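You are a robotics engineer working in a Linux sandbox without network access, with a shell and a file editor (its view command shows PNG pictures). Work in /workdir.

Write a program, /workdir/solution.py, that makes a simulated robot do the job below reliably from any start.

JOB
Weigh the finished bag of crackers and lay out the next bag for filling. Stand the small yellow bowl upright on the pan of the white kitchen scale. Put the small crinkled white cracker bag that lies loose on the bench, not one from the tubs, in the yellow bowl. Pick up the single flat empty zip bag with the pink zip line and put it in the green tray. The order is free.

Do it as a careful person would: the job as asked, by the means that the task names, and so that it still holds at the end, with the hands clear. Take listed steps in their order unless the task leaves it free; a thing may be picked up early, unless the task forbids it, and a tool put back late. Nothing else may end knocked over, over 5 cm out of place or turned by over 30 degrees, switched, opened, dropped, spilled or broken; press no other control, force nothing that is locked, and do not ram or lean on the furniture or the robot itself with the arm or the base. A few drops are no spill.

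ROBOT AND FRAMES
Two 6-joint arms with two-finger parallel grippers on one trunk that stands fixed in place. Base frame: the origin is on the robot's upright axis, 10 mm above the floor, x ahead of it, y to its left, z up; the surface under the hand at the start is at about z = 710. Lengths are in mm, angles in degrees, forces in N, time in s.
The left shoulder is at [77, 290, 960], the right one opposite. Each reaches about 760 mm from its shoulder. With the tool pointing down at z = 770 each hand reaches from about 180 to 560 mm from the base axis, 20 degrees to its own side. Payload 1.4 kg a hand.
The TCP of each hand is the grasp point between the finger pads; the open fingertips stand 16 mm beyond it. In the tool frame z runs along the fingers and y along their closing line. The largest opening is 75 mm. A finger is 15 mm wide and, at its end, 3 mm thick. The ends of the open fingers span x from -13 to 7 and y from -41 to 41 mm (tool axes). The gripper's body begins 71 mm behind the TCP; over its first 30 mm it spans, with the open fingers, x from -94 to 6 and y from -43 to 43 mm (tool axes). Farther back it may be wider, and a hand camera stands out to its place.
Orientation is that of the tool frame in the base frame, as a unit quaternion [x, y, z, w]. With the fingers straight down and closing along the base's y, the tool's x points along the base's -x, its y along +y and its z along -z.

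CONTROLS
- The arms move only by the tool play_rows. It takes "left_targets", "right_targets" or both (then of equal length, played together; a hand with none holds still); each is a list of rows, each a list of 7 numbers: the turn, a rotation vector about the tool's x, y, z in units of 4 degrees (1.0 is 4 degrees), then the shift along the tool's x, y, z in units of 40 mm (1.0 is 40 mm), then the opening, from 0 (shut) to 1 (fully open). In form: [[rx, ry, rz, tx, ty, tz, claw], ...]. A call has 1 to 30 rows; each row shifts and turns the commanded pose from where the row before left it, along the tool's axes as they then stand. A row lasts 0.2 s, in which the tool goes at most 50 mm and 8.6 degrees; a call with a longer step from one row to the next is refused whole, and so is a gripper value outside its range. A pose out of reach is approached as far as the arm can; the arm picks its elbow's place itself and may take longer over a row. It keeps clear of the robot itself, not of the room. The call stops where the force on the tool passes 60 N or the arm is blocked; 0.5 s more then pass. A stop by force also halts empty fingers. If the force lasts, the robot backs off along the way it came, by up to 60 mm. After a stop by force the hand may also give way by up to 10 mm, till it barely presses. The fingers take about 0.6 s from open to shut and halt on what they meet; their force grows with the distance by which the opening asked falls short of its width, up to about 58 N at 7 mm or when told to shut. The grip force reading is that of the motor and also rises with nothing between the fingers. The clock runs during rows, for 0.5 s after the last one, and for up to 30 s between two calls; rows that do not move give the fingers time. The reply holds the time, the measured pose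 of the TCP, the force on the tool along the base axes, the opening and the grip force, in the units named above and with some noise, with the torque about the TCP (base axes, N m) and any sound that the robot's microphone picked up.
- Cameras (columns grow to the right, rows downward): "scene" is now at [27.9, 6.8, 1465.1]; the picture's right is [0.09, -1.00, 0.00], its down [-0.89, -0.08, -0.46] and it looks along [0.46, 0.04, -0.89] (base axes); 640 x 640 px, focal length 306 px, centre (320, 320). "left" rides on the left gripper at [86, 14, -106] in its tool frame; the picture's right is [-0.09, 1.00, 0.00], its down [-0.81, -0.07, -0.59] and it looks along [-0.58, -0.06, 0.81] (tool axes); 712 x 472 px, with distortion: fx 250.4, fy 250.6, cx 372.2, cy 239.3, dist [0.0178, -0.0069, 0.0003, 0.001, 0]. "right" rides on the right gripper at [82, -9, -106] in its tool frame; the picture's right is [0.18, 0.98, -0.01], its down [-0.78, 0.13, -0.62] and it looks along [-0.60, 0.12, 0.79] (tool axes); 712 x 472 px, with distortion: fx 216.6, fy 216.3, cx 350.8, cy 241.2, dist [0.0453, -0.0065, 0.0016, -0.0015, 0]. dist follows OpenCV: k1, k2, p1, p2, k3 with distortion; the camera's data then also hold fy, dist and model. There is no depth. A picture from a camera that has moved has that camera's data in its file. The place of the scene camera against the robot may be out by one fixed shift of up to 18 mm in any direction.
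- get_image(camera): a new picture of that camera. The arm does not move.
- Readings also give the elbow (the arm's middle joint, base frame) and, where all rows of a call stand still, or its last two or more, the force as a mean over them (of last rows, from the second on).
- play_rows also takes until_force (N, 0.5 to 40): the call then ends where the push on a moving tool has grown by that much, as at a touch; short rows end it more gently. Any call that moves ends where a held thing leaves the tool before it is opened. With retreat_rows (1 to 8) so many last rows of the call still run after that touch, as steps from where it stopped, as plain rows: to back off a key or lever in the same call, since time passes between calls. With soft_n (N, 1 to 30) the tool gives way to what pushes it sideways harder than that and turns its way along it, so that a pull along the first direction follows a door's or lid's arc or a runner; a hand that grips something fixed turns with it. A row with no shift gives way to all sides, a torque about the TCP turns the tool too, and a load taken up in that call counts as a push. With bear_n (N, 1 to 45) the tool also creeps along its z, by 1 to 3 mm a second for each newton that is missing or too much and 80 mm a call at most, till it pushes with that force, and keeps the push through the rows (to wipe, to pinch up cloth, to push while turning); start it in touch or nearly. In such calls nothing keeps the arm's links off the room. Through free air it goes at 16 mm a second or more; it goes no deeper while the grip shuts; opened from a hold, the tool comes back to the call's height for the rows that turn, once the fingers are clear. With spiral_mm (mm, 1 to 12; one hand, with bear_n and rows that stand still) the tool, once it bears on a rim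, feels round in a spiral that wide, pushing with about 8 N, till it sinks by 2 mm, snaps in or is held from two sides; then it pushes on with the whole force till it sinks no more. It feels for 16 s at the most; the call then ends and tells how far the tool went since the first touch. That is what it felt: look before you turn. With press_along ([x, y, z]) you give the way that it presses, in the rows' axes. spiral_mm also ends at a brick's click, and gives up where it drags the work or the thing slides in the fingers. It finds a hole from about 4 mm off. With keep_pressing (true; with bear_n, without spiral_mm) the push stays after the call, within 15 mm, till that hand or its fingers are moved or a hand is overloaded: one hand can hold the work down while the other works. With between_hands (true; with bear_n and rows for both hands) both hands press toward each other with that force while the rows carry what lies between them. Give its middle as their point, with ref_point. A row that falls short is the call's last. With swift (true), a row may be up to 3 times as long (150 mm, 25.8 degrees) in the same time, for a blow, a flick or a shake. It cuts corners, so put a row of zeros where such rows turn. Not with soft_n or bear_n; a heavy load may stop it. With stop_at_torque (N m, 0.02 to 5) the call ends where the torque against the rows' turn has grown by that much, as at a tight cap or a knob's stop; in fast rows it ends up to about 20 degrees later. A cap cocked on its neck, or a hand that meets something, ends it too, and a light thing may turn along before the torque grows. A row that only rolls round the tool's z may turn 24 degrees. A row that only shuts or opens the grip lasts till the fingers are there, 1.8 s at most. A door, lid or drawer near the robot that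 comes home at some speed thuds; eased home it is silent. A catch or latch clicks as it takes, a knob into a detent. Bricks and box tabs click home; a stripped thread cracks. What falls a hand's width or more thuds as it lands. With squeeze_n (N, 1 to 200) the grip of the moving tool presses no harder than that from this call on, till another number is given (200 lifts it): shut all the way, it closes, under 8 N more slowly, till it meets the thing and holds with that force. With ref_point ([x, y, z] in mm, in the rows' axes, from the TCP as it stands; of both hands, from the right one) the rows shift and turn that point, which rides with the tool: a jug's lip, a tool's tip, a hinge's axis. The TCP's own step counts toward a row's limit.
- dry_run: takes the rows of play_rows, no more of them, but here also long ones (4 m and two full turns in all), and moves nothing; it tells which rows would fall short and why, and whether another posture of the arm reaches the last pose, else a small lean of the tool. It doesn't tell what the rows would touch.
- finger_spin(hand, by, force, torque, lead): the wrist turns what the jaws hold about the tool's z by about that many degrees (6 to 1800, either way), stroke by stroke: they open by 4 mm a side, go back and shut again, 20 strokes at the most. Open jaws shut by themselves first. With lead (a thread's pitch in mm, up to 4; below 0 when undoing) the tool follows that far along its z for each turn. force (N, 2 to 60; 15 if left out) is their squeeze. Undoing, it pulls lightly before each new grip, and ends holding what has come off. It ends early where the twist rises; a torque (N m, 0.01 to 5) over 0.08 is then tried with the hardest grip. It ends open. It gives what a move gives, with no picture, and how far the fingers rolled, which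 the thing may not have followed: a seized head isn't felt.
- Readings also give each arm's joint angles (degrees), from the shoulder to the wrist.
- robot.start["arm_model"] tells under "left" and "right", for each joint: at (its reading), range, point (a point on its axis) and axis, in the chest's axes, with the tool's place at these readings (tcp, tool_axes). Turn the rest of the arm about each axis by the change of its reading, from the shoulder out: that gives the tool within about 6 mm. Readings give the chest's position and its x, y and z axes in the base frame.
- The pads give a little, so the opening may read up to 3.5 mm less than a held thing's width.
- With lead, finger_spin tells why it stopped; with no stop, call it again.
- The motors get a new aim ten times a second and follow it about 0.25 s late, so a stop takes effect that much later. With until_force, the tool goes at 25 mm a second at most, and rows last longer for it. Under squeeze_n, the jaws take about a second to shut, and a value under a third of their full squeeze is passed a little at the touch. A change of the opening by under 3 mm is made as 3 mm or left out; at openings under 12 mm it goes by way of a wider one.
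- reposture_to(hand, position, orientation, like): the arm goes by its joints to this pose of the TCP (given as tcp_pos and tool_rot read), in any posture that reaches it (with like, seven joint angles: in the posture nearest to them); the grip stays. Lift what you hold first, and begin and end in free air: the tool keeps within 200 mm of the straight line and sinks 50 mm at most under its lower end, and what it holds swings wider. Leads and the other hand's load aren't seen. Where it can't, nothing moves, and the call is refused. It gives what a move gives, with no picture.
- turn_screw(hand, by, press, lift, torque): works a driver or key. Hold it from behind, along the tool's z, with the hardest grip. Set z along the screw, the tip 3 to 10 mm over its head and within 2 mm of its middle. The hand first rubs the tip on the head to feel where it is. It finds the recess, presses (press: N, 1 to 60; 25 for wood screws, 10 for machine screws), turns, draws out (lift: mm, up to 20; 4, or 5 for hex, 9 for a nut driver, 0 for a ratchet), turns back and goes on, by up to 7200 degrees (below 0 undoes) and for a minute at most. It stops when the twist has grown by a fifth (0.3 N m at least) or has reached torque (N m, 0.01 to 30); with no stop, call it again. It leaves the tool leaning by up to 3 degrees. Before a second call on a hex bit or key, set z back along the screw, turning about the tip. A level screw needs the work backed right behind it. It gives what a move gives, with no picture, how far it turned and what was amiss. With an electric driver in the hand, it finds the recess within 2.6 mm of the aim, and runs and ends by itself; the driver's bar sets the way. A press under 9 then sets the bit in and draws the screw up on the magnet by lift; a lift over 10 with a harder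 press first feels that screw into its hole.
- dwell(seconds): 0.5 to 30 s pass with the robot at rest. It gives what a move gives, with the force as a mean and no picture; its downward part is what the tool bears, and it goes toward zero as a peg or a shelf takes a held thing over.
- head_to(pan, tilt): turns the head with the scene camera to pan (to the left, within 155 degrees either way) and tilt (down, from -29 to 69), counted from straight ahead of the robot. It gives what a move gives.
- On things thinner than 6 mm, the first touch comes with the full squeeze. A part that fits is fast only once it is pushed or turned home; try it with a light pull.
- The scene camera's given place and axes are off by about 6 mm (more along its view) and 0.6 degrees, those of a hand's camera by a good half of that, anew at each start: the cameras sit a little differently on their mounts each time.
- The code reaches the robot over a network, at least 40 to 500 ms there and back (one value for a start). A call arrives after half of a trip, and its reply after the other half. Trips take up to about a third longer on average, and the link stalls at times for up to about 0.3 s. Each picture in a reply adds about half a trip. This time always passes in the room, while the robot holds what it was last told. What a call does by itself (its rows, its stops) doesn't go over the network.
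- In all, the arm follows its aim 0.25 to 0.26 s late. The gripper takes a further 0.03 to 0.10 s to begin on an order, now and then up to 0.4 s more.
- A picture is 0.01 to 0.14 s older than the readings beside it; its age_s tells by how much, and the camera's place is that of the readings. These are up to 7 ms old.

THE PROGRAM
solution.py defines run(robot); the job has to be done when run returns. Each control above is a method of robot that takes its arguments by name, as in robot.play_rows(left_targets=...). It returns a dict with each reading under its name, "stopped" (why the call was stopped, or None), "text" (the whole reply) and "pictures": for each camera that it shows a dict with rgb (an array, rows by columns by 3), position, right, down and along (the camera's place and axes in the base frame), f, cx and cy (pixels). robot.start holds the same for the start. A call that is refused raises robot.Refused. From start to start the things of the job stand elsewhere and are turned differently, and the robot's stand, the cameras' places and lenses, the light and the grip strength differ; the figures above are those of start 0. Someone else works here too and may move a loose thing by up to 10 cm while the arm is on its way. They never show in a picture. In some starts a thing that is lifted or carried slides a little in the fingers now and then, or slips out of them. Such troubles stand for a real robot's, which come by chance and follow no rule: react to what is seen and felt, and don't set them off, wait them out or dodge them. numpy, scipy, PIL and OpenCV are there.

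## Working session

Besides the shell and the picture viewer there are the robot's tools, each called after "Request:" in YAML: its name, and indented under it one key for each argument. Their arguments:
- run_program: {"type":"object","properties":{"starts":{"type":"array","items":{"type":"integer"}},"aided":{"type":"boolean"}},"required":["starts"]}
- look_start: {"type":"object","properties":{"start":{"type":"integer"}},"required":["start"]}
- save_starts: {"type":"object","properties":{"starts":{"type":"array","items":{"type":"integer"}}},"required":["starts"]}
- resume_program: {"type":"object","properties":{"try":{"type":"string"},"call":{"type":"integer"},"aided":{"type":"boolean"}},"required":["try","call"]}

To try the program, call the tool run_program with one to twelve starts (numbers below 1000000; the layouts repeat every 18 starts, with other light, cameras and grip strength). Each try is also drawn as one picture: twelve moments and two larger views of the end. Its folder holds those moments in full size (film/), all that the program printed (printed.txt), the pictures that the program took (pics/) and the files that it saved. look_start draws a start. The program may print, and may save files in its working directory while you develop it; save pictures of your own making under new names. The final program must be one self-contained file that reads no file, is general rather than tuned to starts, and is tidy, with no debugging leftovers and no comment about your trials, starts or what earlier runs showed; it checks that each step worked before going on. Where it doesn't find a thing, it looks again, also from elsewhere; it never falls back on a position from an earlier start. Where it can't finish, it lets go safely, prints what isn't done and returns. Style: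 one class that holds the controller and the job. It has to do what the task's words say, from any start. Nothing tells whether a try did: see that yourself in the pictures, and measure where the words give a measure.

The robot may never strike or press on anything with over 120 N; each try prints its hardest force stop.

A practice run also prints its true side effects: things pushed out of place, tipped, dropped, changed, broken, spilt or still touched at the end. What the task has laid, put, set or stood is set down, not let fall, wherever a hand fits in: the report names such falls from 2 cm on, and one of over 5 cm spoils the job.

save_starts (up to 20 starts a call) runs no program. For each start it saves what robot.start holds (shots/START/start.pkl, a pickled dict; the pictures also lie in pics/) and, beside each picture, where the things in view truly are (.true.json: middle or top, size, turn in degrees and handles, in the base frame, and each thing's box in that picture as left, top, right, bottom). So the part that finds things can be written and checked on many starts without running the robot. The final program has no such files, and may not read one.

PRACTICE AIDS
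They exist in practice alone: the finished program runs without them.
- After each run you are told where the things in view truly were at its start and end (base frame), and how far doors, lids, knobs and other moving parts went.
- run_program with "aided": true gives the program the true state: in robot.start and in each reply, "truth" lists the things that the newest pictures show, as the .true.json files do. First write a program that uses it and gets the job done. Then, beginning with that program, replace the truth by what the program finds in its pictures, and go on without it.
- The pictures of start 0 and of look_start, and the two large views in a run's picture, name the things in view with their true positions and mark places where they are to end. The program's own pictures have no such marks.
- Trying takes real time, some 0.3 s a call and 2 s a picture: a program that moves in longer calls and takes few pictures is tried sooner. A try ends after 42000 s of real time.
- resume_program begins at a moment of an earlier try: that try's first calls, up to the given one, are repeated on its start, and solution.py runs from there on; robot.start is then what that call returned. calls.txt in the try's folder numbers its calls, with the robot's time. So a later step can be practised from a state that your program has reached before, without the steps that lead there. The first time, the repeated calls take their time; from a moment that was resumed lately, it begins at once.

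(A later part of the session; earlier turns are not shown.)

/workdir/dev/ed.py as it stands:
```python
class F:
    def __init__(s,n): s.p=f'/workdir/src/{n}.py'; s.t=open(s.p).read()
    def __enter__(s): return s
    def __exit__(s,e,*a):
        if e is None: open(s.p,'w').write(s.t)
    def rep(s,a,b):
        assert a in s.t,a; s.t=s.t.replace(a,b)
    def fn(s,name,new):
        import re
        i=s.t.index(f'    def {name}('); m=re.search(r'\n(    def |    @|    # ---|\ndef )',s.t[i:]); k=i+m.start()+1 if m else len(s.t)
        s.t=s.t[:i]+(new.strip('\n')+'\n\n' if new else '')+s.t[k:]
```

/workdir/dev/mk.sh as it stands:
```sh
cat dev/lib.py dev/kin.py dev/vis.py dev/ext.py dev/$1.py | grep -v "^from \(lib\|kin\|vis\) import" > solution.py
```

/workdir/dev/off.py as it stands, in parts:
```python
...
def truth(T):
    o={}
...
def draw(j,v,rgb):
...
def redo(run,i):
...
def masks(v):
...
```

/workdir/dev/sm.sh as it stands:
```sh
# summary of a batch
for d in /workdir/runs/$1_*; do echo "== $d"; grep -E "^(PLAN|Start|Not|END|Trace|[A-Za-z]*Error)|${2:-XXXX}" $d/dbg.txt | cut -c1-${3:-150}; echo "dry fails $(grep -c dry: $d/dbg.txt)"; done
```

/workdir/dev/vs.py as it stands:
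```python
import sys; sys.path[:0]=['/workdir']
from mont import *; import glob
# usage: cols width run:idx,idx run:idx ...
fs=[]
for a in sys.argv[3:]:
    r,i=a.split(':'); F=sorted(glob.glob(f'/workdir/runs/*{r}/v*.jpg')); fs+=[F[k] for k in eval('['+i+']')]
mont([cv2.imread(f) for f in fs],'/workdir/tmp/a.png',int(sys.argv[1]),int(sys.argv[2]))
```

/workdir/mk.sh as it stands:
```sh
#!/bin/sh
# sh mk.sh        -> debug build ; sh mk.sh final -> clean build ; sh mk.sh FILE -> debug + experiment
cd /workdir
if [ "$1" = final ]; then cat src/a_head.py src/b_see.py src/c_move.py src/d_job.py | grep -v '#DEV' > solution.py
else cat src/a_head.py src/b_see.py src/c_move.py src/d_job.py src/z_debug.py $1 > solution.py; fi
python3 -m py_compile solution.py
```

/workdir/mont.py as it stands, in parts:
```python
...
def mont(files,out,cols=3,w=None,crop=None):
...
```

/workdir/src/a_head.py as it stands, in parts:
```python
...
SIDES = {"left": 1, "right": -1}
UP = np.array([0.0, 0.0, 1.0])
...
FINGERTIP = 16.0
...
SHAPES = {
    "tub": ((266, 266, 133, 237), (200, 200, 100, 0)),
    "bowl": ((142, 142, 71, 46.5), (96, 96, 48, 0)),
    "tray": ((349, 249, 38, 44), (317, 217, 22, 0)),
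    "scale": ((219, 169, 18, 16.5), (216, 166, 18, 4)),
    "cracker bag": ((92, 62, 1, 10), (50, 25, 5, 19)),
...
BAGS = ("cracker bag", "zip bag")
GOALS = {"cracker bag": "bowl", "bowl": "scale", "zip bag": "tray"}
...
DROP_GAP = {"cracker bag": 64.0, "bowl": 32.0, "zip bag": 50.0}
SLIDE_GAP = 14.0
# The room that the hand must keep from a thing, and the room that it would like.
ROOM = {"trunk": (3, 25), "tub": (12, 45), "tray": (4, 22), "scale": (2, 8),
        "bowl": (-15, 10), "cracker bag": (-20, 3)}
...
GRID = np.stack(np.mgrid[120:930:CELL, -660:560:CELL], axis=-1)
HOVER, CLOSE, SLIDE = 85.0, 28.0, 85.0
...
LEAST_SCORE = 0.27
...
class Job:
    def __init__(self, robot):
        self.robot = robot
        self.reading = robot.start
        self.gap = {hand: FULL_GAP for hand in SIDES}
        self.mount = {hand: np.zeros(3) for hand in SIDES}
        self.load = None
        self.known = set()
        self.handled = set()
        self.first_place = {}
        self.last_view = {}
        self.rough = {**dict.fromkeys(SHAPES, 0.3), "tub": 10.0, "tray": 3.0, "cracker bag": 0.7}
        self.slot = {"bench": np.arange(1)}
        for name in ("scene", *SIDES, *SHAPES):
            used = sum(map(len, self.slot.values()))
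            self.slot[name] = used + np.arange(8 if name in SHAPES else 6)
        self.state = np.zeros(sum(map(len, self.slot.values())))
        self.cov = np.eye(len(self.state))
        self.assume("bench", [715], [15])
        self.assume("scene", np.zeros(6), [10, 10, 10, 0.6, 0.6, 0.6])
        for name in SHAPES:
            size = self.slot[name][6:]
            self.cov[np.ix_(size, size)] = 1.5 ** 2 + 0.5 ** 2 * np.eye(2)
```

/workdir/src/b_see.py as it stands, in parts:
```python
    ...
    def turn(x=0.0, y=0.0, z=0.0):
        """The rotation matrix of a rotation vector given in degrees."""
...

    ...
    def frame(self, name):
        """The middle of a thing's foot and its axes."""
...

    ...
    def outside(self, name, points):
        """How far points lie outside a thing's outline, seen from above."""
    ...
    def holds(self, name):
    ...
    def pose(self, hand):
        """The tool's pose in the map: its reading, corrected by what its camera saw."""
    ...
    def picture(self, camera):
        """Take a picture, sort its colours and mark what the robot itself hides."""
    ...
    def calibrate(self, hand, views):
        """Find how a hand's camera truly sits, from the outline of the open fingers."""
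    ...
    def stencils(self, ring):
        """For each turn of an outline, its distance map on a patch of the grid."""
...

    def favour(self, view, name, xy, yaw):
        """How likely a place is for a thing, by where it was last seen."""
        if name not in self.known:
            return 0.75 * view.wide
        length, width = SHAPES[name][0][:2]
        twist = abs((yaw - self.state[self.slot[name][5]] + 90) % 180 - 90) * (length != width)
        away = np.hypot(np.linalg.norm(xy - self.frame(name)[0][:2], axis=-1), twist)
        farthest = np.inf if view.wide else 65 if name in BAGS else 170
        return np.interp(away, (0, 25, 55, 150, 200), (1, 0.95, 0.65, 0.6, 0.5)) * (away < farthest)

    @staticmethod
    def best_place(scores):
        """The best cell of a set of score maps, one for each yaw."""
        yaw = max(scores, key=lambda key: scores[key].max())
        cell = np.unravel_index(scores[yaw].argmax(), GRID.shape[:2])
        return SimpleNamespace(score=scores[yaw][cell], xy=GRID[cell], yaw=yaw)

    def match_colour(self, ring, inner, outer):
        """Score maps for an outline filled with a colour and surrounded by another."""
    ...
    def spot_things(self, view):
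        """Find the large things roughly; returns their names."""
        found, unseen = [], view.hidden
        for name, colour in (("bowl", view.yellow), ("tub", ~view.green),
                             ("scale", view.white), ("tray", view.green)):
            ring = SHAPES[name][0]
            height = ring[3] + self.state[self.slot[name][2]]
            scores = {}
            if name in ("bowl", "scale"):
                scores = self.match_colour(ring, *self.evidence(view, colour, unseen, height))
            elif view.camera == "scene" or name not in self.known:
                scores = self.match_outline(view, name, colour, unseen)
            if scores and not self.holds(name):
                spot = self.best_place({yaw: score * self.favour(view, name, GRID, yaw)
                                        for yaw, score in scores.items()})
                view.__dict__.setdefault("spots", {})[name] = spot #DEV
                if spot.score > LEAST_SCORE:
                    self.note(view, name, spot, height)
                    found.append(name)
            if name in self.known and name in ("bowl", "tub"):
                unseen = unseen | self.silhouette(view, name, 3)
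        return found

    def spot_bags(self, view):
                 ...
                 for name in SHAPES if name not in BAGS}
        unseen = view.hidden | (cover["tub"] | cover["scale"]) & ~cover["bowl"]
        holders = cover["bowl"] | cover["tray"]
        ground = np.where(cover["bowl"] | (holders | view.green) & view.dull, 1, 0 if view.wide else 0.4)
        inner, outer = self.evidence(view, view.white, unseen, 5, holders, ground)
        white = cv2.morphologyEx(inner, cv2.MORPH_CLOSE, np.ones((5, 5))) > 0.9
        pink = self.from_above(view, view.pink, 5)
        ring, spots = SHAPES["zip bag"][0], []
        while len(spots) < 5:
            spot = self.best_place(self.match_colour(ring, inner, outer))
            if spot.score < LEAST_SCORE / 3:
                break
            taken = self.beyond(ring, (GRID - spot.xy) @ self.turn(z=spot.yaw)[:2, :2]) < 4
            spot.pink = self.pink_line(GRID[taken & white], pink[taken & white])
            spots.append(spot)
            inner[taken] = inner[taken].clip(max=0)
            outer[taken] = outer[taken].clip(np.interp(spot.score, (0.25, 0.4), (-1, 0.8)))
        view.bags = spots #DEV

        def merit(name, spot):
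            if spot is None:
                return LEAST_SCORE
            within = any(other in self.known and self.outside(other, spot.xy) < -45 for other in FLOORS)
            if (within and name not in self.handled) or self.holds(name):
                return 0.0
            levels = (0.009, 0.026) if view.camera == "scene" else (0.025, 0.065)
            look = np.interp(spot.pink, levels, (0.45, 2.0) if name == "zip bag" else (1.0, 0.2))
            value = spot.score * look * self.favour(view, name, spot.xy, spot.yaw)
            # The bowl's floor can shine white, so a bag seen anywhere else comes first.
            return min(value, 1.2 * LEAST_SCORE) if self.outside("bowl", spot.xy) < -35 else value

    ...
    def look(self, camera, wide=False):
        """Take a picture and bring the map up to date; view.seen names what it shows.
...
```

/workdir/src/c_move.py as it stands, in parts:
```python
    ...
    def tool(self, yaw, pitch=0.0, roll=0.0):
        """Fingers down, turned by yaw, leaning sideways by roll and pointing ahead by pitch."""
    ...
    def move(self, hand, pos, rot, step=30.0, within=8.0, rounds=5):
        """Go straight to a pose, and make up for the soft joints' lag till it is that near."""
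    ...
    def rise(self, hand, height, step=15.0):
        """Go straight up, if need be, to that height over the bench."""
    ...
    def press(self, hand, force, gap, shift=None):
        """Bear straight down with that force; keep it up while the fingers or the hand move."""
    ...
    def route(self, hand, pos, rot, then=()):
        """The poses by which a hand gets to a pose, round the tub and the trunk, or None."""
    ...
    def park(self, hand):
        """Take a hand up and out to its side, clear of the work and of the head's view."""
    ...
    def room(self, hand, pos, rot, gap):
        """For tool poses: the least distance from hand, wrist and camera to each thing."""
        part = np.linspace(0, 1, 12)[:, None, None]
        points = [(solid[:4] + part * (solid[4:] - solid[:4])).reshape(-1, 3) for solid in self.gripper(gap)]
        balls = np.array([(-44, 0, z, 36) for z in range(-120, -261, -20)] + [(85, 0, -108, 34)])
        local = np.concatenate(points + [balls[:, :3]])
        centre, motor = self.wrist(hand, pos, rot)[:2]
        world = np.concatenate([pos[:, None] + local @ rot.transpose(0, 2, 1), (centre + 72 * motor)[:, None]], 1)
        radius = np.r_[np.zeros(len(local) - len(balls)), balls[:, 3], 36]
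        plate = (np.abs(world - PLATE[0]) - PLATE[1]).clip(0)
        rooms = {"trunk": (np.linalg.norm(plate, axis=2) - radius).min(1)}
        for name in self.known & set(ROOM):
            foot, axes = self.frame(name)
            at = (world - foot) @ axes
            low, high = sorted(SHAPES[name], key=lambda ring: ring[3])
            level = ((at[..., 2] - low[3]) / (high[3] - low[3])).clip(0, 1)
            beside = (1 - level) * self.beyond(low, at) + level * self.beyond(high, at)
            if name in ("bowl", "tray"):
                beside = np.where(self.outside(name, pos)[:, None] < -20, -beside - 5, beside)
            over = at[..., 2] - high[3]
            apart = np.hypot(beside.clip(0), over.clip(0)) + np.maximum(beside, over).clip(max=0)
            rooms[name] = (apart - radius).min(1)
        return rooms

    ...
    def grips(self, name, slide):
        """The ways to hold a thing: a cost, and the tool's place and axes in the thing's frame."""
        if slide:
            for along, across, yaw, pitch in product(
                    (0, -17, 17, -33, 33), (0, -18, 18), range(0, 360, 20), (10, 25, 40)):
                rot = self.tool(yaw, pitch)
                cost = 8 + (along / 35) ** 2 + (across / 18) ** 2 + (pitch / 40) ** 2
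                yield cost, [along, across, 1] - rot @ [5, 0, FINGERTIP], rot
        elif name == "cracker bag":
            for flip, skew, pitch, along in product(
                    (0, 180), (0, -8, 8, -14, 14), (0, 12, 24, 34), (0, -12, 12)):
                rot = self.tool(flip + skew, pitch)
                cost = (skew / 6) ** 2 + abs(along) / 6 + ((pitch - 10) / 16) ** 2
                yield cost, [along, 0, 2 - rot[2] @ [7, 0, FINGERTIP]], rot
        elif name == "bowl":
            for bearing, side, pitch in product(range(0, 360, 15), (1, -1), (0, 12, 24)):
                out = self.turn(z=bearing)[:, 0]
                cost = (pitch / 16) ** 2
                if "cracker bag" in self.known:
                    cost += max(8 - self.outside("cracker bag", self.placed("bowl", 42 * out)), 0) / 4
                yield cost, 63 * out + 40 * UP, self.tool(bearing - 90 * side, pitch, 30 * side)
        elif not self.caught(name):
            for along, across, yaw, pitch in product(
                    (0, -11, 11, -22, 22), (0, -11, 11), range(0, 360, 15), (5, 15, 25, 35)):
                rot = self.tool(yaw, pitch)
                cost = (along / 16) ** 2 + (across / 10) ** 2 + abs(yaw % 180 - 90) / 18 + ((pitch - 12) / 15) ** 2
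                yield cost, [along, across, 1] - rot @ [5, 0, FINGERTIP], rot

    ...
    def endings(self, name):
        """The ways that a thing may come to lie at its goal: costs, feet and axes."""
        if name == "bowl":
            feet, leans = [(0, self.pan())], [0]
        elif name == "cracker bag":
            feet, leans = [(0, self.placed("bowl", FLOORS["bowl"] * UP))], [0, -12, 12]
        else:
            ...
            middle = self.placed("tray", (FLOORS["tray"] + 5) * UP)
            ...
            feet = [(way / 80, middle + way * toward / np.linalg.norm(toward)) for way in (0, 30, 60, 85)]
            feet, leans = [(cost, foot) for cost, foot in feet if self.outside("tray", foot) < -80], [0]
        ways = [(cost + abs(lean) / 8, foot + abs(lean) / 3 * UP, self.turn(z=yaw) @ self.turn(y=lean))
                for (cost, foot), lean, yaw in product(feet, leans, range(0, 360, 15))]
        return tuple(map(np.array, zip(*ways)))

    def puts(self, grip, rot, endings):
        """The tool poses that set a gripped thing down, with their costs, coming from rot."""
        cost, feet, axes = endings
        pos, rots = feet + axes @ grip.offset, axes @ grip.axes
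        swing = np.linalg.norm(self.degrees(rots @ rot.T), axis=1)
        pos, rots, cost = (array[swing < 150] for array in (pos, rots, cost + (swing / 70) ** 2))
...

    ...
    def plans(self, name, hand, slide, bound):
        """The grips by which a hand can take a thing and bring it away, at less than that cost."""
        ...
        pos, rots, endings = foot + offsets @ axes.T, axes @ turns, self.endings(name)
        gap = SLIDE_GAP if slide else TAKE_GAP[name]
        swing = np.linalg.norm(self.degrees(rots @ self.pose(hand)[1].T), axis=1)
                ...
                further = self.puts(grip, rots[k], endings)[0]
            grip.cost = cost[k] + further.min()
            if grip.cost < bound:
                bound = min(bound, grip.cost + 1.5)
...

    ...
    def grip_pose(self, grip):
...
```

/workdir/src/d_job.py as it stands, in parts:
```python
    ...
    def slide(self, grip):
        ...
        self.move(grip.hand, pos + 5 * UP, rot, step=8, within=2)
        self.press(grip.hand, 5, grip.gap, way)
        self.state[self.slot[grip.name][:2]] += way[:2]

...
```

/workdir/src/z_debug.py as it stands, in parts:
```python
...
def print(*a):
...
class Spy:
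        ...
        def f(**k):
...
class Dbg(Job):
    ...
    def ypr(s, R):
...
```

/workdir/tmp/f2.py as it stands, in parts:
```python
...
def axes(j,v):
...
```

```bash
cd /workdir && python3 - <<'E'
import sys; sys.path.insert(0,'dev')
from ed import F
with F('b_see') as f:
    f.fn('favour','''
    def favour(self, view, name, xy, yaw):
        """How likely a place is for a thing, by where it was last seen."""
        away = np.linalg.norm(xy - self.frame(name)[0][:2], axis=-1)
        if name not in self.known or self.holds(name):
            return np.full_like(away, 0.75 * view.wide)
        length, width = SHAPES[name][0][:2]
        twist = abs((yaw - self.state[self.slot[name][5]] + 90) % 180 - 90) * (length != width)
        near = view.wide | (away < (65 if name in BAGS else 170))
        return near * np.interp(np.hypot(away, twist), (0, 25, 55, 150, 200), (1, 0.95, 0.65, 0.6, 0.5))
''')
    f.fn('best_place','''
    def best_place(scores, weights):
        """The best cell of a set of weighted score maps, one for each yaw."""
        yaw = max(scores, key=lambda key: (scores[key] * weights[key]).max())
        cell = np.unravel_index((scores[yaw] * weights[yaw]).argmax(), GRID.shape[:2])
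        return SimpleNamespace(score=scores[yaw][cell], weight=weights[yaw][cell], xy=GRID[cell], yaw=yaw)
''')
    f.rep("""                spot = self.best_place({yaw: score * self.favour(view, name, GRID, yaw)
                                        for yaw, score in scores.items()})
""","""                spot = self.best_place(scores, {yaw: self.favour(view, name, GRID, yaw) for yaw in scores})
""")
    f.rep("if spot.score > LEAST_SCORE:","if spot.score * spot.weight > LEAST_SCORE:")
    f.rep("""        while len(spots) < 5:
            spot = self.best_place(self.match_colour(ring, inner, outer))
            if spot.score < LEAST_SCORE / 3:""","""        weights = {yaw: np.maximum(*(self.favour(view, name, GRID, yaw) for name in BAGS))
                   for yaw, _ in self.stencils(ring)}
        while len(spots) < 5:
            spot = self.best_place(self.match_colour(ring, inner, outer), weights)
            if spot.score * spot.weight < LEAST_SCORE / 3:""")
    f.rep("(0.45, 2.0) if name","(0.45, 2.5) if name")
with F('a_head') as f:
    f.rep("SLIDE_GAP = 14.0\n","")
    f.rep('ROOM = {"trunk": (3, 25),','ROOM = {"trunk": (3, 25), "bench": (18, 40),')
with F('c_move') as f:
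    f.rep("""        for name in self.known & set(ROOM):
""","""        rooms["bench"] = (world[..., 2] - radius)[:, radius > 0].min(1) - self.state[0]
        for name in self.known & set(ROOM):
""")
    f.rep("""            for along, across, yaw, pitch in product(
                    (0, -17, 17, -33, 33), (0, -18, 18), range(0, 360, 20), (10, 25, 40)):
                rot = self.tool(yaw, pitch)
                cost = 8 + (along / 35) ** 2 + (across / 18) ** 2 + (pitch / 40) ** 2
""","""            for along, across, yaw, pitch, roll in product(
                    (0, -17, 17, -33, 33), (0, -18, 18), range(0, 360, 24), (10, 26), (0, -22, 22)):
                rot = self.tool(yaw, pitch, roll)
                cost = (along / 30) ** 2 + (across / 15) ** 2 + (pitch / 30) ** 2 + abs(roll) / 30
""")
    f.rep("gap = SLIDE_GAP if slide","gap = 0.0 if slide")
    f.rep("""if self.outside("tray", foot) < -80], [0]
        ways = [(cost + abs(lean) / 8, foot + abs(lean) / 3 * UP, self.turn(z=yaw) @ self.turn(y=lean))
""","""if self.outside("tray", foot) < -80], [0, -12, 12]
        ways = [(cost + abs(lean) / 8, foot + abs(lean) / 4 * UP, self.turn(z=yaw), self.turn(y=lean))
""")
    f.rep("costs, feet and axes.","costs, feet, axes and the hand's lean.")
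    f.rep("""        cost, feet, axes = endings
        pos, rots = feet + axes @ grip.offset, axes @ grip.axes
""","""        cost, feet, axes, leans = endings
        pos, rots = feet + axes @ grip.offset, axes @ grip.axes @ leans
""")
    f.rep("            grip.cost = cost[k] + further.min()\n","            grip.awkward, grip.cost = cost[k] > 7, cost[k] + further.min()\n")
    f.fn('plan','''
    def best_grip(self, name, hands, slide):
        """The cheapest grip to which one of these hands has a way, or None."""
        found = []
        for hand in hands:
            found += self.plans(name, hand, slide, min((grip.cost + 1.5 for grip in found), default=np.inf))
        for grip in sorted(found, key=lambda grip: grip.cost)[:25]:
            pos, rot = self.grip_pose(grip)
            if self.route(grip.hand, pos - HOVER * rot[:, 2], rot, then=[(pos, rot)]):
                return grip
        return None

    def plan(self, name, hands):
        """How to take hold of a thing. A zip bag that lies awkwardly is slid into the open first."""
        grip = self.best_grip(name, hands, slide=False)
        if name == "zip bag" and (not grip or grip.awkward and not self.slid):
            grip = self.best_grip(name, hands, slide=True) or grip
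        if not grip:
            raise RuntimeError(f"no hand has a clear way to take the {name} to the {GOALS[name]}")
        return grip
''')
with F('a_head') as f:
    f.rep("        self.load = None\n","        self.load = None\n        self.slid = False\n")
with F('d_job') as f:
    f.rep("self.press(grip.hand, 5, grip.gap, way)\n","self.press(grip.hand, 7 if self.slid else 3, grip.gap, way)\n        self.slid = True\n")
E
sh mk.sh; grep -n "get_image" runs/017_start30/calls.txt | sed -n 24,26p; grep -E "LOOK 2[0-2]" runs/017_start30/dbg.txt | cut -c1-50;  grep -B1 -m1 "SLIDE" runs/017_start22/dbg.txt | cut -c1-50; grep "get_image" runs/017_start22/calls.txt | sed -n 22,28p
```

```text
69:69 113.6 s get_image
78:78 126.5 s get_image
83:83 136.0 s get_image
126 LOOK 20 scene z722 e[14.7  2.7 -1.4  0.2  0.  
136 LOOK 21 left z722 e[-3.1  2.1  3.9  0.5  0.1  
145 LOOK 22 scene z722 e[14.7  3.3 -1.2  0.2  0.  
  mv r [ 270. -460.  271.] [-0.  0. -0.] x1 err [0
PLAN zip bag SLIDE left cost 10.2 off [-20.2  -5.6
66 89.8 s get_image
67 92.6 s get_image
70 96.6 s get_image
71 99.4 s get_image
80 110.9 s get_image
83 117.0 s get_image
89 128.7 s get_image
```

Request:
run_program:
  starts: [30,22]
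  aided: true

```text
start 30: the program ran to its end; ended at 267 s after 157 calls; force stops 0; side effects: none; picture: runs/018_start30/film.png
truly, at the start (base frame, mm): small yellow bowl middle [314.0, 118.0, 749.0], turned 149.0 degrees; kitchen scale pan top [450.0, 267.0, 743.0], turned 58.0 degrees; fresh cracker bag middle [380.0, -84.0, 735.0], turned -77.0 degrees; weighing bowl top [314.0, 118.0, 729.0], turned 149.0 degrees; empty zip bag middle [491.0, -121.0, 725.0], its own corners [[456.0, -166.0, 725.0], [517.0, -172.0, 725.0], [526.0, -80.0, 725.0], [464.0, -74.0, 725.0]], 100% lying open; green tray top [599.0, -245.0, 729.0], turned 127.0 degrees; mixed cracker bag middle [570.0, 139.0, 890.0], turned -119.0 degrees; kitchen scale middle [465.0, 258.0, 734.0], turned 58.0 degrees; mixed cracker bag middle [562.0, 63.0, 878.0], turned -83.0 degrees; mixed cracker bag middle [569.0, 122.0, 825.0], turned -126.0 degrees; mixed cracker bag middle [596.0, 82.0, 922.0], turned 112.0 degrees; mixed cracker bag middle [617.0, 106.0, 913.0], turned -133.0 degrees; mixed cracker bag middle [615.0, 147.0, 865.0], turned -121.0 degrees; mixed cracker bag middle [629.0, 176.0, 913.0], turned -153.0 degrees; mixed cracker bag middle [619.0, 176.0, 856.0], turned -166.0 degrees; mixed cracker bag middle [570.0, 50.0, 827.0], turned -66.0 degrees
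truly, at the end (base frame, mm): small yellow bowl middle [454.0, 273.0, 767.0], turned 154.0 degrees; kitchen scale pan top [450.0, 267.0, 743.0], turned 58.0 degrees; fresh cracker bag middle [457.0, 268.0, 761.0]; weighing bowl top [454.0, 273.0, 747.0], turned 154.0 degrees; empty zip bag middle [580.0, -216.0, 733.0], its own corners [[531.0, -228.0, 736.0], [577.0, -266.0, 731.0], [620.0, -207.0, 729.0], [590.0, -178.0, 749.0]], 77% lying open; green tray top [599.0, -244.0, 729.0], turned 127.0 degrees; kitchen scale middle [465.0, 258.0, 734.0], turned 58.0 degrees; kitchen scale tare button middle [567.0, 259.0, 744.0], slid to -0.0 (shut 0.0, open 2.0); hanging edge of the table cloth middle [469.0, -270.0, 667.0], its own corners [[307.0, -123.0, 505.0], [639.0, -429.0, 679.0], [640.0, -429.0, 705.0], [298.0, -112.0, 705.0]], 37% lying open; mixed cracker bag middle [570.0, 139.0, 890.0], turned -119.0 degrees
truly, parts that move: kitchen scale tare button slides from 0 (shut) to 2 (open) mm: -0 at the start, -0 to -0 on the way, -0 at the end
Starting over: the zip bag is not held
END time 266.8 calls 157

start 22: the program ran to its end; ended at 433 s after 278 calls; force stops 0; side effects: none; picture: runs/018_start22/film.png
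truly, at the start (base frame, mm): small yellow bowl middle [320.0, 150.0, 751.0], turned 133.0 degrees; kitchen scale pan top [542.0, 313.0, 745.0], turned 33.0 degrees; fresh cracker bag middle [439.0, 14.0, 737.0], turned -25.0 degrees; weighing bowl top [320.0, 150.0, 731.0], turned 133.0 degrees; empty zip bag middle [560.0, -63.0, 728.0], its own corners [[527.0, -109.0, 728.0], [588.0, -112.0, 727.0], [593.0, -20.0, 727.0], [531.0, -17.0, 727.0]], 100% lying open; green tray top [700.0, -220.0, 731.0], turned 145.0 degrees; mixed cracker bag middle [628.0, 200.0, 892.0], turned -117.0 degrees; mixed cracker bag middle [623.0, 124.0, 880.0], turned -80.0 degrees; mixed cracker bag middle [628.0, 183.0, 828.0], turned -124.0 degrees; mixed cracker bag middle [657.0, 144.0, 924.0], turned 114.0 degrees; kitchen scale middle [552.0, 298.0, 736.0], turned 33.0 degrees; mixed cracker bag middle [677.0, 169.0, 915.0], turned -131.0 degrees; mixed cracker bag middle [632.0, 111.0, 830.0], turned -64.0 degrees; mixed cracker bag middle [673.0, 209.0, 867.0], turned -119.0 degrees; mixed cracker bag middle [686.0, 239.0, 915.0], turned -150.0 degrees; mixed cracker bag middle [665.0, 74.0, 907.0], turned 20.0 degrees
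truly, at the end (base frame, mm): small yellow bowl middle [544.0, 317.0, 769.0], turned -176.0 degrees; kitchen scale pan top [542.0, 313.0, 745.0], turned 33.0 degrees; fresh cracker bag middle [547.0, 314.0, 763.0]; weighing bowl top [544.0, 317.0, 749.0], turned -176.0 degrees; empty zip bag middle [528.0, -4.0, 732.0], its own corners [[530.0, -39.0, 727.0], [557.0, -23.0, 741.0], [543.0, 39.0, 736.0], [490.0, 15.0, 746.0]], 62% lying open; green tray top [700.0, -220.0, 731.0], turned 145.0 degrees; kitchen scale middle [552.0, 298.0, 736.0], turned 33.0 degrees
truly, parts that move: kitchen scale tare button slides from 0 (shut) to 2 (open) mm: -0 at the start, -0 to -0 on the way, -0 at the end
Starting over: the zip bag is not where it was
Starting over: there is no clear way to the tray
Starting over: there is no clear way to the tray
Starting over: the zip bag is not held
Starting over: there is no clear way to the tray
Not done: the zip bag is not seen at the tray.
END time 432.5 calls 278
```

```bash
cd /workdir; sh dev/sm.sh 018 press 170 | uniq
```

```text
== /workdir/runs/018_start22
PLAN cracker bag right cost 1.8 off [ 0.   0.  19.5] ypr [65. 24. -0.] loc [-0. 24. -0.] {'be': 49, 'cr': 6, 'bo': 48} 2.4s
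PLAN bowl left cost 3.0 off [-54.6  31.5  40. ] ypr [-25.  -0.  30.] loc [60.  0. 30.] {'sc': 56, 'cr': 20, 'bo': -12} 2.2s
PLAN zip bag SLIDE right cost 2.3 off [-3.4 -5.6 16.4] ypr [76. 10. 22.] loc [168.  10.  22.] {'tu': 56, 'tr': 23} 1.5s
Starting over: the zip bag is not where it was
PLAN zip bag SLIDE right cost 2.3 off [-3.4 -5.6 16.4] ypr [76. 10. 22.] loc [168.  10.  22.] {'tu': 56, 'tr': 23} 1.5s
  press (3, 0.0, array([-73.5,  42.7,   0. ])) [-21.1  49.9  -4.3] z 13.3 [72. 14. 31.] [5.4, 0.6, 7.5] g 0.0
PLAN zip bag right cost 12.3 off [ 22.  -10.3  17.7] ypr [-3. 15.  0.] loc [90. 15. -0.] {'tr': 37} 3.2s
  press (6, 0) [13.5  6.7 -9.2] z 14.1 [-3. 17. -1.] [-2.6, -1.0, 8.7] g 1.6
Starting over: there is no clear way to the tray
PLAN zip bag right cost 13.6 off [ 23.6 -12.6  17.6] ypr [46. 25.  0.] loc [135.  25.  -0.] {'be': 45, 'tr': 47} 2.7s
  press (10, 0) [19.7 15.3 -5.3] z 17.8 [46. 30.  1.] [2.3, 0.9, 9.1] g 1.6
Starting over: there is no clear way to the tray
PLAN zip bag right cost 14.5 off [-22.   -2.2  17.6] ypr [30. 25. -0.] loc [90. 25. -0.] {'be': 45} 3.3s
  press (10, 0) [24.1 14.3 -2.2] z 20.5 [25. 30.  0.] [-5.3, -4.1, 12.0] g 0.0
Starting over: the zip bag is not held
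PLAN zip bag right cost 17.1 off [  9.9 -12.9  17.6] ypr [-1. 25. -0.] loc [60. 25. -0.] {'be': 45, 'tu': 45, 'tr': 57} 2.9s
  press (10, 0) [24.1  9.4 -3.5] z 19.9 [-9. 30. -2.] [-5.6, -3.6, 11.7] g 1.6
Starting over: there is no clear way to the tray
Not done: the zip bag is not seen at the tray.
END time 432.5 calls 278
dry fails 0
== /workdir/runs/018_start30
PLAN cracker bag right cost 1.0 off [ 0.   0.  19.1] ypr [13. 12. -0.] loc [-0. 12. -0.] {'cr': 6, 'tr': 19} 2.6s
PLAN bowl left cost 2.0 off [-63.   0.  40.] ypr [ 7.  0. 30.] loc [90.  0. 30.] {'tr': 26, 'bo': -12, 'cr': 22, 'sc': 25} 2.3s
PLAN zip bag SLIDE right cost 5.1 off [-36.4 -23.6  16.4] ypr [73. 10. 22.] loc [168.  10.  22.] {'tr': 17, 'tu': 49} 2.5s
  press (3, 0.0, array([-53.1,  66.3,   0. ])) [-32.4  68.2  -5.5] z 15.8 [72. 12. 26.] [-0.4, -3.2, 5.2] g 0.0
PLAN zip bag right cost 1.9 off [-0.  -2.2 17.6] ypr [ 4. 25.  0.] loc [90. 25. -0.] {'be': 45, 'tr': 19, 'tu': 44} 3.8s
  press (6, 0) [12.4  7.6 -7.8] z 15.3 [ 3. 27. -2.] [-4.2, -2.6, 8.9] g 0.0
Starting over: the zip bag is not held
PLAN zip bag right cost 2.9 off [-11.   -2.2  17.6] ypr [ 2. 24.  1.] loc [90. 25. -0.] {'be': 46, 'tr': 17, 'tu': 41} 3.9s
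  press (10, 0) [19.7 11.1 -7.6] z 14.9 [ 2. 29. -3.] [-5.6, -1.8, 13.1] g 1.2
  press (4, 50.0) [12.5 -0.2 -8.4] z 19.1 [-15.  28.  -1.] [-5.3, -1.9, 6.4] g 50.2
END time 266.8 calls 157
dry fails 0
```

```bash
cd /workdir && grep -A14 -m1 "SLIDE" runs/018_start22/dbg.txt | cut -c1-170; echo; grep -B8 -m1 "no clear way" runs/018_start22/dbg.txt | cut -c1-170; echo; grep -A10 -m1 "PLAN zip bag right" runs/018_start30/dbg.txt | cut -c1-170; python3 dev/vs.py 3 600 018_start22:25,28,29 018_start30:22,25,26
```

```text
PLAN zip bag SLIDE right cost 2.3 off [-3.4 -5.6 16.4] ypr [76. 10. 22.] loc [168.  10.  22.] {'tu': 56, 'tr': 23} 1.5s
  mv r [523. -63.  95.] [76. 10. 22.] x1 err [-2.8 -2.6  1.9] [ 0.4  0.4 -0.4] F[-6. -6.  1.] g0.0
131 LOOK 23 right z729 e[ 3.3 -7.6 -7.3 -1.7  2.9 -1.5] zi(562,-60,-92)
  mv r [545. -59.  42.] [76. 10. 22.] x1 err [-0.9  2.4  0.9] [-0.5 -0.4  0.1] F[-5. -4.  2.] g0.0
134 LOOK 24 right z729 e[ 3.3 -7.6 -7.3 -1.7  2.9 -1.5]
Starting over: the zip bag is not where it was
  mv r [545. -56. 105.] [76. 10. 22.] x2 err [0.9 0.4 0.6] [0.2 0.3 0.2] F[-5. -3. -1.] g0.0
  mv r [ 270. -460.  271.] [-0.  0. -0.] x1 err [ 0.8 -1.4  0.9] [ 0.5 -1.1  0. ] F[-5.  3. -4.] g0.0
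142 LOOK 25 scene z729 e[ 5.3  8.8 -0.5  0.2  0.2  0.1] bo(546,322,-88 h18 t0,-0) tu(721,154,-90) tr(704,-216,-35) cr(546,319,130 h27 t0,0) zi(562,-61,-92)
  mv r [ 390. -150.  250.] [10.  0. -0.] x1 err [ 0.2 -1.5  2.1] [ 0.6 -0.2 -0.2] F[-6. -4. -3.] g74.9
148 LOOK 26 right z730 e[ 2.6 -4.1  0.4 -1.3  3.  -1.7] bo(545,320,-90 h18 t0,-0) sc(554,304,-57) cr(538,299,130 h27 t0,0) zi(562,-61,-92)
  mv r [ 270. -460.  270.] [-0.  0. -0.] x1 err [-2.5  1.6  2. ] [-0.5  0.5  0.3] F[-5.  4. -4.] g74.9
PLAN zip bag SLIDE right cost 2.3 off [-3.4 -5.6 16.4] ypr [76. 10. 22.] loc [168.  10.  22.] {'tu': 56, 'tr': 23} 1.5s
  mv r [523. -64.  95.] [76. 10. 22.] x1 err [ 1.7 -1.4  6.4] [ 0.5 -0.3 -0.4] F[-8. -5.  1.] g0.0
158 LOOK 27 right z730 e[ 3.4 -7.5 -6.6 -1.9  3.2 -1.5] zi(562,-61,-92)

201 LOOK 32 right z730 e[ 3.4 -6.9 -3.8 -1.   3.2 -1.2] zi(505,-26,-93)
  mv r [494. -47.  23.] [-3. 15.  0.] x1 err [-0.4  1.7 -0. ] [0.  0.  0.2] F[-7. -4.  1.] g26.5
  press (6, 0) [13.5  6.7 -9.2] z 14.1 [-3. 17. -1.] [-2.6, -1.0, 8.7] g 1.6
  mv r [507. -39.  46.] [-3. 17. -1.] x3 err [-1.6 -0.5  0.8] [-0.2  0.5  0.1] F[ 6.  3. -2.] g1.6
213 LOOK 33 right z730 e[ 3.4 -6.9 -3.8 -1.   3.2 -1.2]
  mv r [505. -39.  87.] [-3. 17. -1.] x1 err [ 2.4  0.8 -1.3] [ 0.1 -0.4  0. ] F[-1. -0. -2.] g1.6
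216 LOOK 34 scene z730 e[ 5.9  8.7 -1.3  0.1  0.2  0.2] bo(545,321,-90 h18 t0,-0) tu(720,154,-90) cr(543,316,130 h27 t0,0)
216 LOOK 35 right z730 e[ 3.4 -7.  -3.8 -1.   3.2 -1.2]
Starting over: there is no clear way to the tray

PLAN zip bag right cost 1.9 off [-0.  -2.2 17.6] ypr [ 4. 25.  0.] loc [90. 25. -0.] {'be': 45, 'tr': 19, 'tu': 44} 3.8s
  mv r [416. -60.  95.] [ 4. 25.  0.] x1 err [-2.1 -4.3  3.7] [0.3 0.1 0. ] F[-6. -5.  2.] g26.1
164 LOOK 24 right z721 e[ -1.9  -5.2 -10.    1.1  -0.4   1.5] zi(454,-57,-87)
  mv r [440. -58.  43.] [ 3. 25.  0.] x3 err [-0.5  0.7 -0.9] [-0.   0.  -0.1] F[2. 1. 2.] g26.1
170 LOOK 25 right z721 e[-1.  -4.7 -8.   1.6  0.2  2. ] zi(454,-57,-87)
  mv r [452. -57.  23.] [ 3. 25.  0.] x2 err [0.9 1.  0.4] [-0.1 -0.3 -0.2] F[-4. -4.  1.] g26.1
  press (6, 0) [12.4  7.6 -7.8] z 15.3 [ 3. 27. -2.] [-4.2, -2.6, 8.9] g 0.0
  mv r [465. -49.  46.] [ 3. 27. -2.] x2 err [-3.8 -4.3 -4.9] [-0.9  0.9  0.1] F[ 1.  0. -2.] g0.0
183 LOOK 26 right z721 e[-1.  -4.7 -8.   1.6  0.2  2. ]
Starting over: the zip bag is not held
183 LOOK 27 right z721 e[-1.  -4.7 -8.   1.6  0.2  2. ]
```

View /workdir/tmp/a.png

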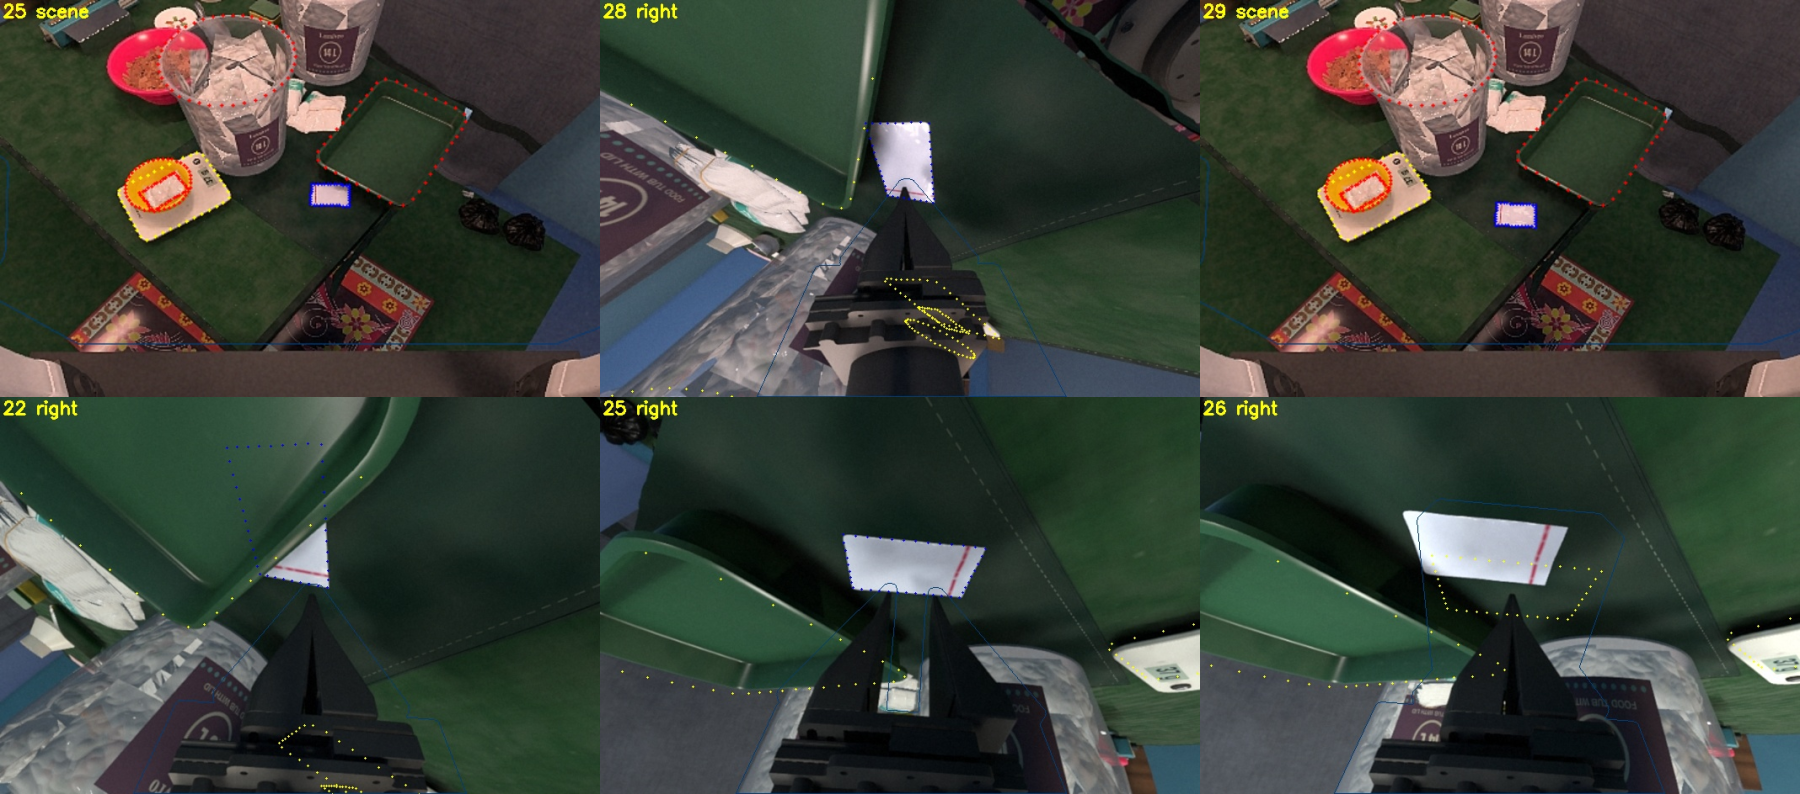

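```bash
cd /workdir && cat > dev/x2.py <<'E'

def run(robot):
    j = Dbg(Spy(robot)); j.reading = j.robot.head_to(pan=0, tilt=64)
    for hand in SIDES:
        first = j.picture(hand); j.park(hand); j.calibrate(hand, [first, j.picture(hand)])
    j.look('scene', True); h = 'right'; name = 'zip bag'
    def C(): return np.array(j.robot.truth['empty zip bag']['own_corners'])
    first = True
    for n in (4, 8, 14):
      for roll in (-6, 6, -3, 3, 0):
        foot, axes = j.frame(name)
        yaw = min((90, 270), key=lambda y: abs(j.ypr(axes @ j.tool(y, 12))[0] - 20))
        rot = j.tool(yaw, 12, roll); g = SimpleNamespace(hand=h, name=name, offset=[0, 0, 1] - rot @ [5, 0, FINGERTIP], axes=rot)
        j.gap[h] = 32
        for hh in (85, 28) if first else (28,):
            p, R = j.grip_pose(g); j.move(h, p - hh * R[:, 2], R, within=hh / 8); j.look(h)
        first = False; c0 = C()
        p, R = j.grip_pose(g); j.move(h, p + 5 * UP, R, step=8, within=2); p0 = j.pose(h)[0]
        j.press(h, n, 32); p1, R1 = j.pose(h)
        j.press(h, n, 22); p2, R2 = j.pose(h); F = j.reading[h + '_wrist_force']; j.picture(h); c1 = C()
        o = np.argsort(c0 @ R[:, 1]); d = ((c1 - c0 - (p2 - p0)) @ R[:, 1])[o]
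        print('RES', n, roll, 'roll', j.ypr(R1)[2], j.ypr(R2)[2], 'creep', (p1 - p0).round(), (p2 - p1).round(), 'Fz', F[2], 'ends', d[:2].mean().round(), d[2:].mean().round(), 'bag', (c1 - c0).mean(0)[:2].round())
        j.press(h, n, 36); j.press(h, 3, 36, (p0 - p2) * [2, 2, 0]); j.rise(h, 45)
E
sh mk.sh dev/x2.py
```

```text
(no output)
```

Request:
run_program:
  starts: [14]
  aided: true

```text
start 14: the program ran to its end; ended at 469 s after 222 calls; force stops 0; side effects: zip bag is still touched; picture: runs/019_start14/film.png
truly, at the start (base frame, mm): small yellow bowl middle [285.0, 122.0, 749.0], turned 92.0 degrees; kitchen scale pan top [476.0, 223.0, 743.0], turned 42.0 degrees; fresh cracker bag middle [412.0, -30.0, 735.0], turned -79.0 degrees; weighing bowl top [285.0, 122.0, 729.0], turned 92.0 degrees; empty zip bag middle [449.0, -155.0, 726.0], its own corners [[411.0, -197.0, 726.0], [472.0, -207.0, 726.0], [487.0, -116.0, 725.0], [426.0, -106.0, 725.0]], 100% lying open; green tray top [618.0, -393.0, 729.0], turned -33.0 degrees; mixed cracker bag middle [549.0, 98.0, 891.0], turned -124.0 degrees; mixed cracker bag middle [535.0, 24.0, 878.0], turned -87.0 degrees; mixed cracker bag middle [571.0, 39.0, 923.0], turned 107.0 degrees; mixed cracker bag middle [594.0, 62.0, 913.0], turned -138.0 degrees; mixed cracker bag middle [547.0, 81.0, 826.0], turned -131.0 degrees; mixed cracker bag middle [611.0, 130.0, 913.0], turned -157.0 degrees; mixed cracker bag middle [595.0, 102.0, 865.0], turned -126.0 degrees; mixed cracker bag middle [570.0, -32.0, 905.0], turned 13.0 degrees; mixed cracker bag middle [600.0, 131.0, 856.0], turned -170.0 degrees; mixed cracker bag middle [542.0, 10.0, 828.0], turned -71.0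 degrees
truly, at the end (base frame, mm): small yellow bowl middle [285.0, 122.0, 749.0], turned 92.0 degrees; kitchen scale pan top [476.0, 223.0, 743.0], turned 42.0 degrees; fresh cracker bag middle [412.0, -30.0, 735.0], turned -79.0 degrees; weighing bowl top [285.0, 122.0, 729.0], turned 92.0 degrees; empty zip bag middle [354.0, -213.0, 726.0], its own corners [[307.0, -229.0, 714.0], [358.0, -262.0, 718.0], [400.0, -200.0, 725.0], [350.0, -165.0, 725.0]], 88% lying open; green tray top [618.0, -393.0, 729.0], turned -33.0 degrees; hanging edge of the table cloth middle [415.0, -301.0, 667.0], its own corners [[266.0, -142.0, 506.0], [572.0, -473.0, 679.0], [572.0, -473.0, 705.0], [257.0, -130.0, 705.0]], 37% lying open; mixed cracker bag middle [559.0, -21.0, 774.0], turned -50.0 degrees; mixed cracker bag middle [579.0, -51.0, 865.0], turned 151.0 degrees; mixed cracker bag middle [542.0, 10.0, 828.0], turned -71.0 degrees; mixed cracker bag middle [618.0, -54.0, 775.0], turned -7.0 degrees; banded zip bag bundle middle [670.0, -173.0, 757.0], turned -25.0 degrees; green tray middle [618.0, -393.0, 747.0], turned -33.0 degrees; mixed cracker bag middle [570.0, -32.0, 905.0], turned 13.0 degrees; mixed cracker bag middle [535.0, 24.0, 878.0], turned -87.0 degrees; mixed cracker bag middle [553.0, 40.0, 759.0], turned 13.0 degrees
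RES 4 -6 roll -6.0 -7.0 creep [ 1.  0. -6.] [ 6.  1. -1.] Fz 5.4 ends 6.0 5.0 bag [7. 6.]
RES 4 6 roll 5.0 5.0 creep [ 6.  2. -4.] [ 2.  2. -1.] Fz 8.0 ends -10.0 -9.0 bag [ 1. -3.]
RES 4 -3 roll -3.0 -3.0 creep [ 1.  1. -6.] [ 0. -1. -1.] Fz 8.3 ends 5.0 5.0 bag [1. 4.]
RES 4 3 roll 3.0 3.0 creep [ 3.  1. -6.] [ 2.  2. -1.] Fz 8.9 ends -6.0 -7.0 bag [ 2. -3.]
RES 4 0 roll -0.0 -0.0 creep [ 0.  1. -8.] [1. 0. 0.] Fz 7.2 ends 5.0 -6.0 bag [0. 0.]
RES 8 -6 roll -6.0 -7.0 creep [ 2.  0. -5.] [ 5.  1. -0.] Fz 11.7 ends 6.0 6.0 bag [6. 7.]
RES 8 6 roll 6.0 5.0 creep [-0.  0. -1.] [ 3.  3. -1.] Fz 11.9 ends -3.0 -9.0 bag [ 2. -3.]
RES 8 -3 roll -3.0 -3.0 creep [-0.  0. -0.] [ 2. -1. -0.] Fz 10.4 ends 4.0 -0.0 bag [5. 1.]
RES 8 3 roll 3.0 3.0 creep [0. 0. 0.] [ 4. -0. -0.] Fz 10.7 ends 6.0 -6.0 bag [ 6. -1.]
RES 8 0 roll -0.0 0.0 creep [ 0. -0.  0.] [-0. -3. -0.] Fz 11.9 ends 4.0 1.0 bag [ 2. -0.]
RES 14 -6 roll -6.0 -6.0 creep [ 0. -0.  0.] [-0. -2. -1.] Fz 16.0 ends 5.0 3.0 bag [2. 1.]
RES 14 6 roll 5.0 4.0 creep [-0.  0.  0.] [ 4.  1. -0.] Fz 15.7 ends 4.0 -6.0 bag [ 6. -1.]
RES 14 -3 roll -4.0 -3.0 creep [0. 0. 0.] [-1. -2. -1.] Fz 17.8 ends 6.0 4.0 bag [3. 1.]
RES 14 3 roll 2.0 3.0 creep [ 0. -0.  0.] [-0. -4.  0.] Fz 15.7 ends 6.0 -6.0 bag [ 0. -4.]
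RES 14 0 roll -1.0 -0.0 creep [0. 0. 0.] [-1. -2. -0.] Fz 17.2 ends 3.0 2.0 bag [ 2. -1.]
```

```bash
cd /workdir && python3 - <<'E'
import sys; sys.path[:0]=['/workdir/dev']
from off import *
j,v,e=redo('018_start22',24); a=[draw(j,v,e['pic']['rgb']),masks(v)]
redo('018_start22',25)
mont(a,'tmp/a.png',2,600)
E
```

```text
018_start22 24 right [ 3.3 -7.6 -7.3 -1.7  2.9 -1.5] [] {'bo': 0.0, 'sc': 0.0} [(561, -63, -90, 0.52, 0.018)]
018_start22 25 scene [ 5.3  8.8 -0.5  0.2  0.2  0.1] [('bo', 546, 322, -88), ('tu', 721, 154, -90), ('tr', 704, -216, -35), ('cr', 546, 319, 130), ('zi', 562, -61, -92)] {'bo': 0.77, 'tu': 0.65, 'sc': 0.23, 'tr': 0.65} [(558, -60, -90, 0.79, 0.049), (570, 333, -50, 0.72, 0.008), (870, -66, 80, 0.19, 0.003)]
```

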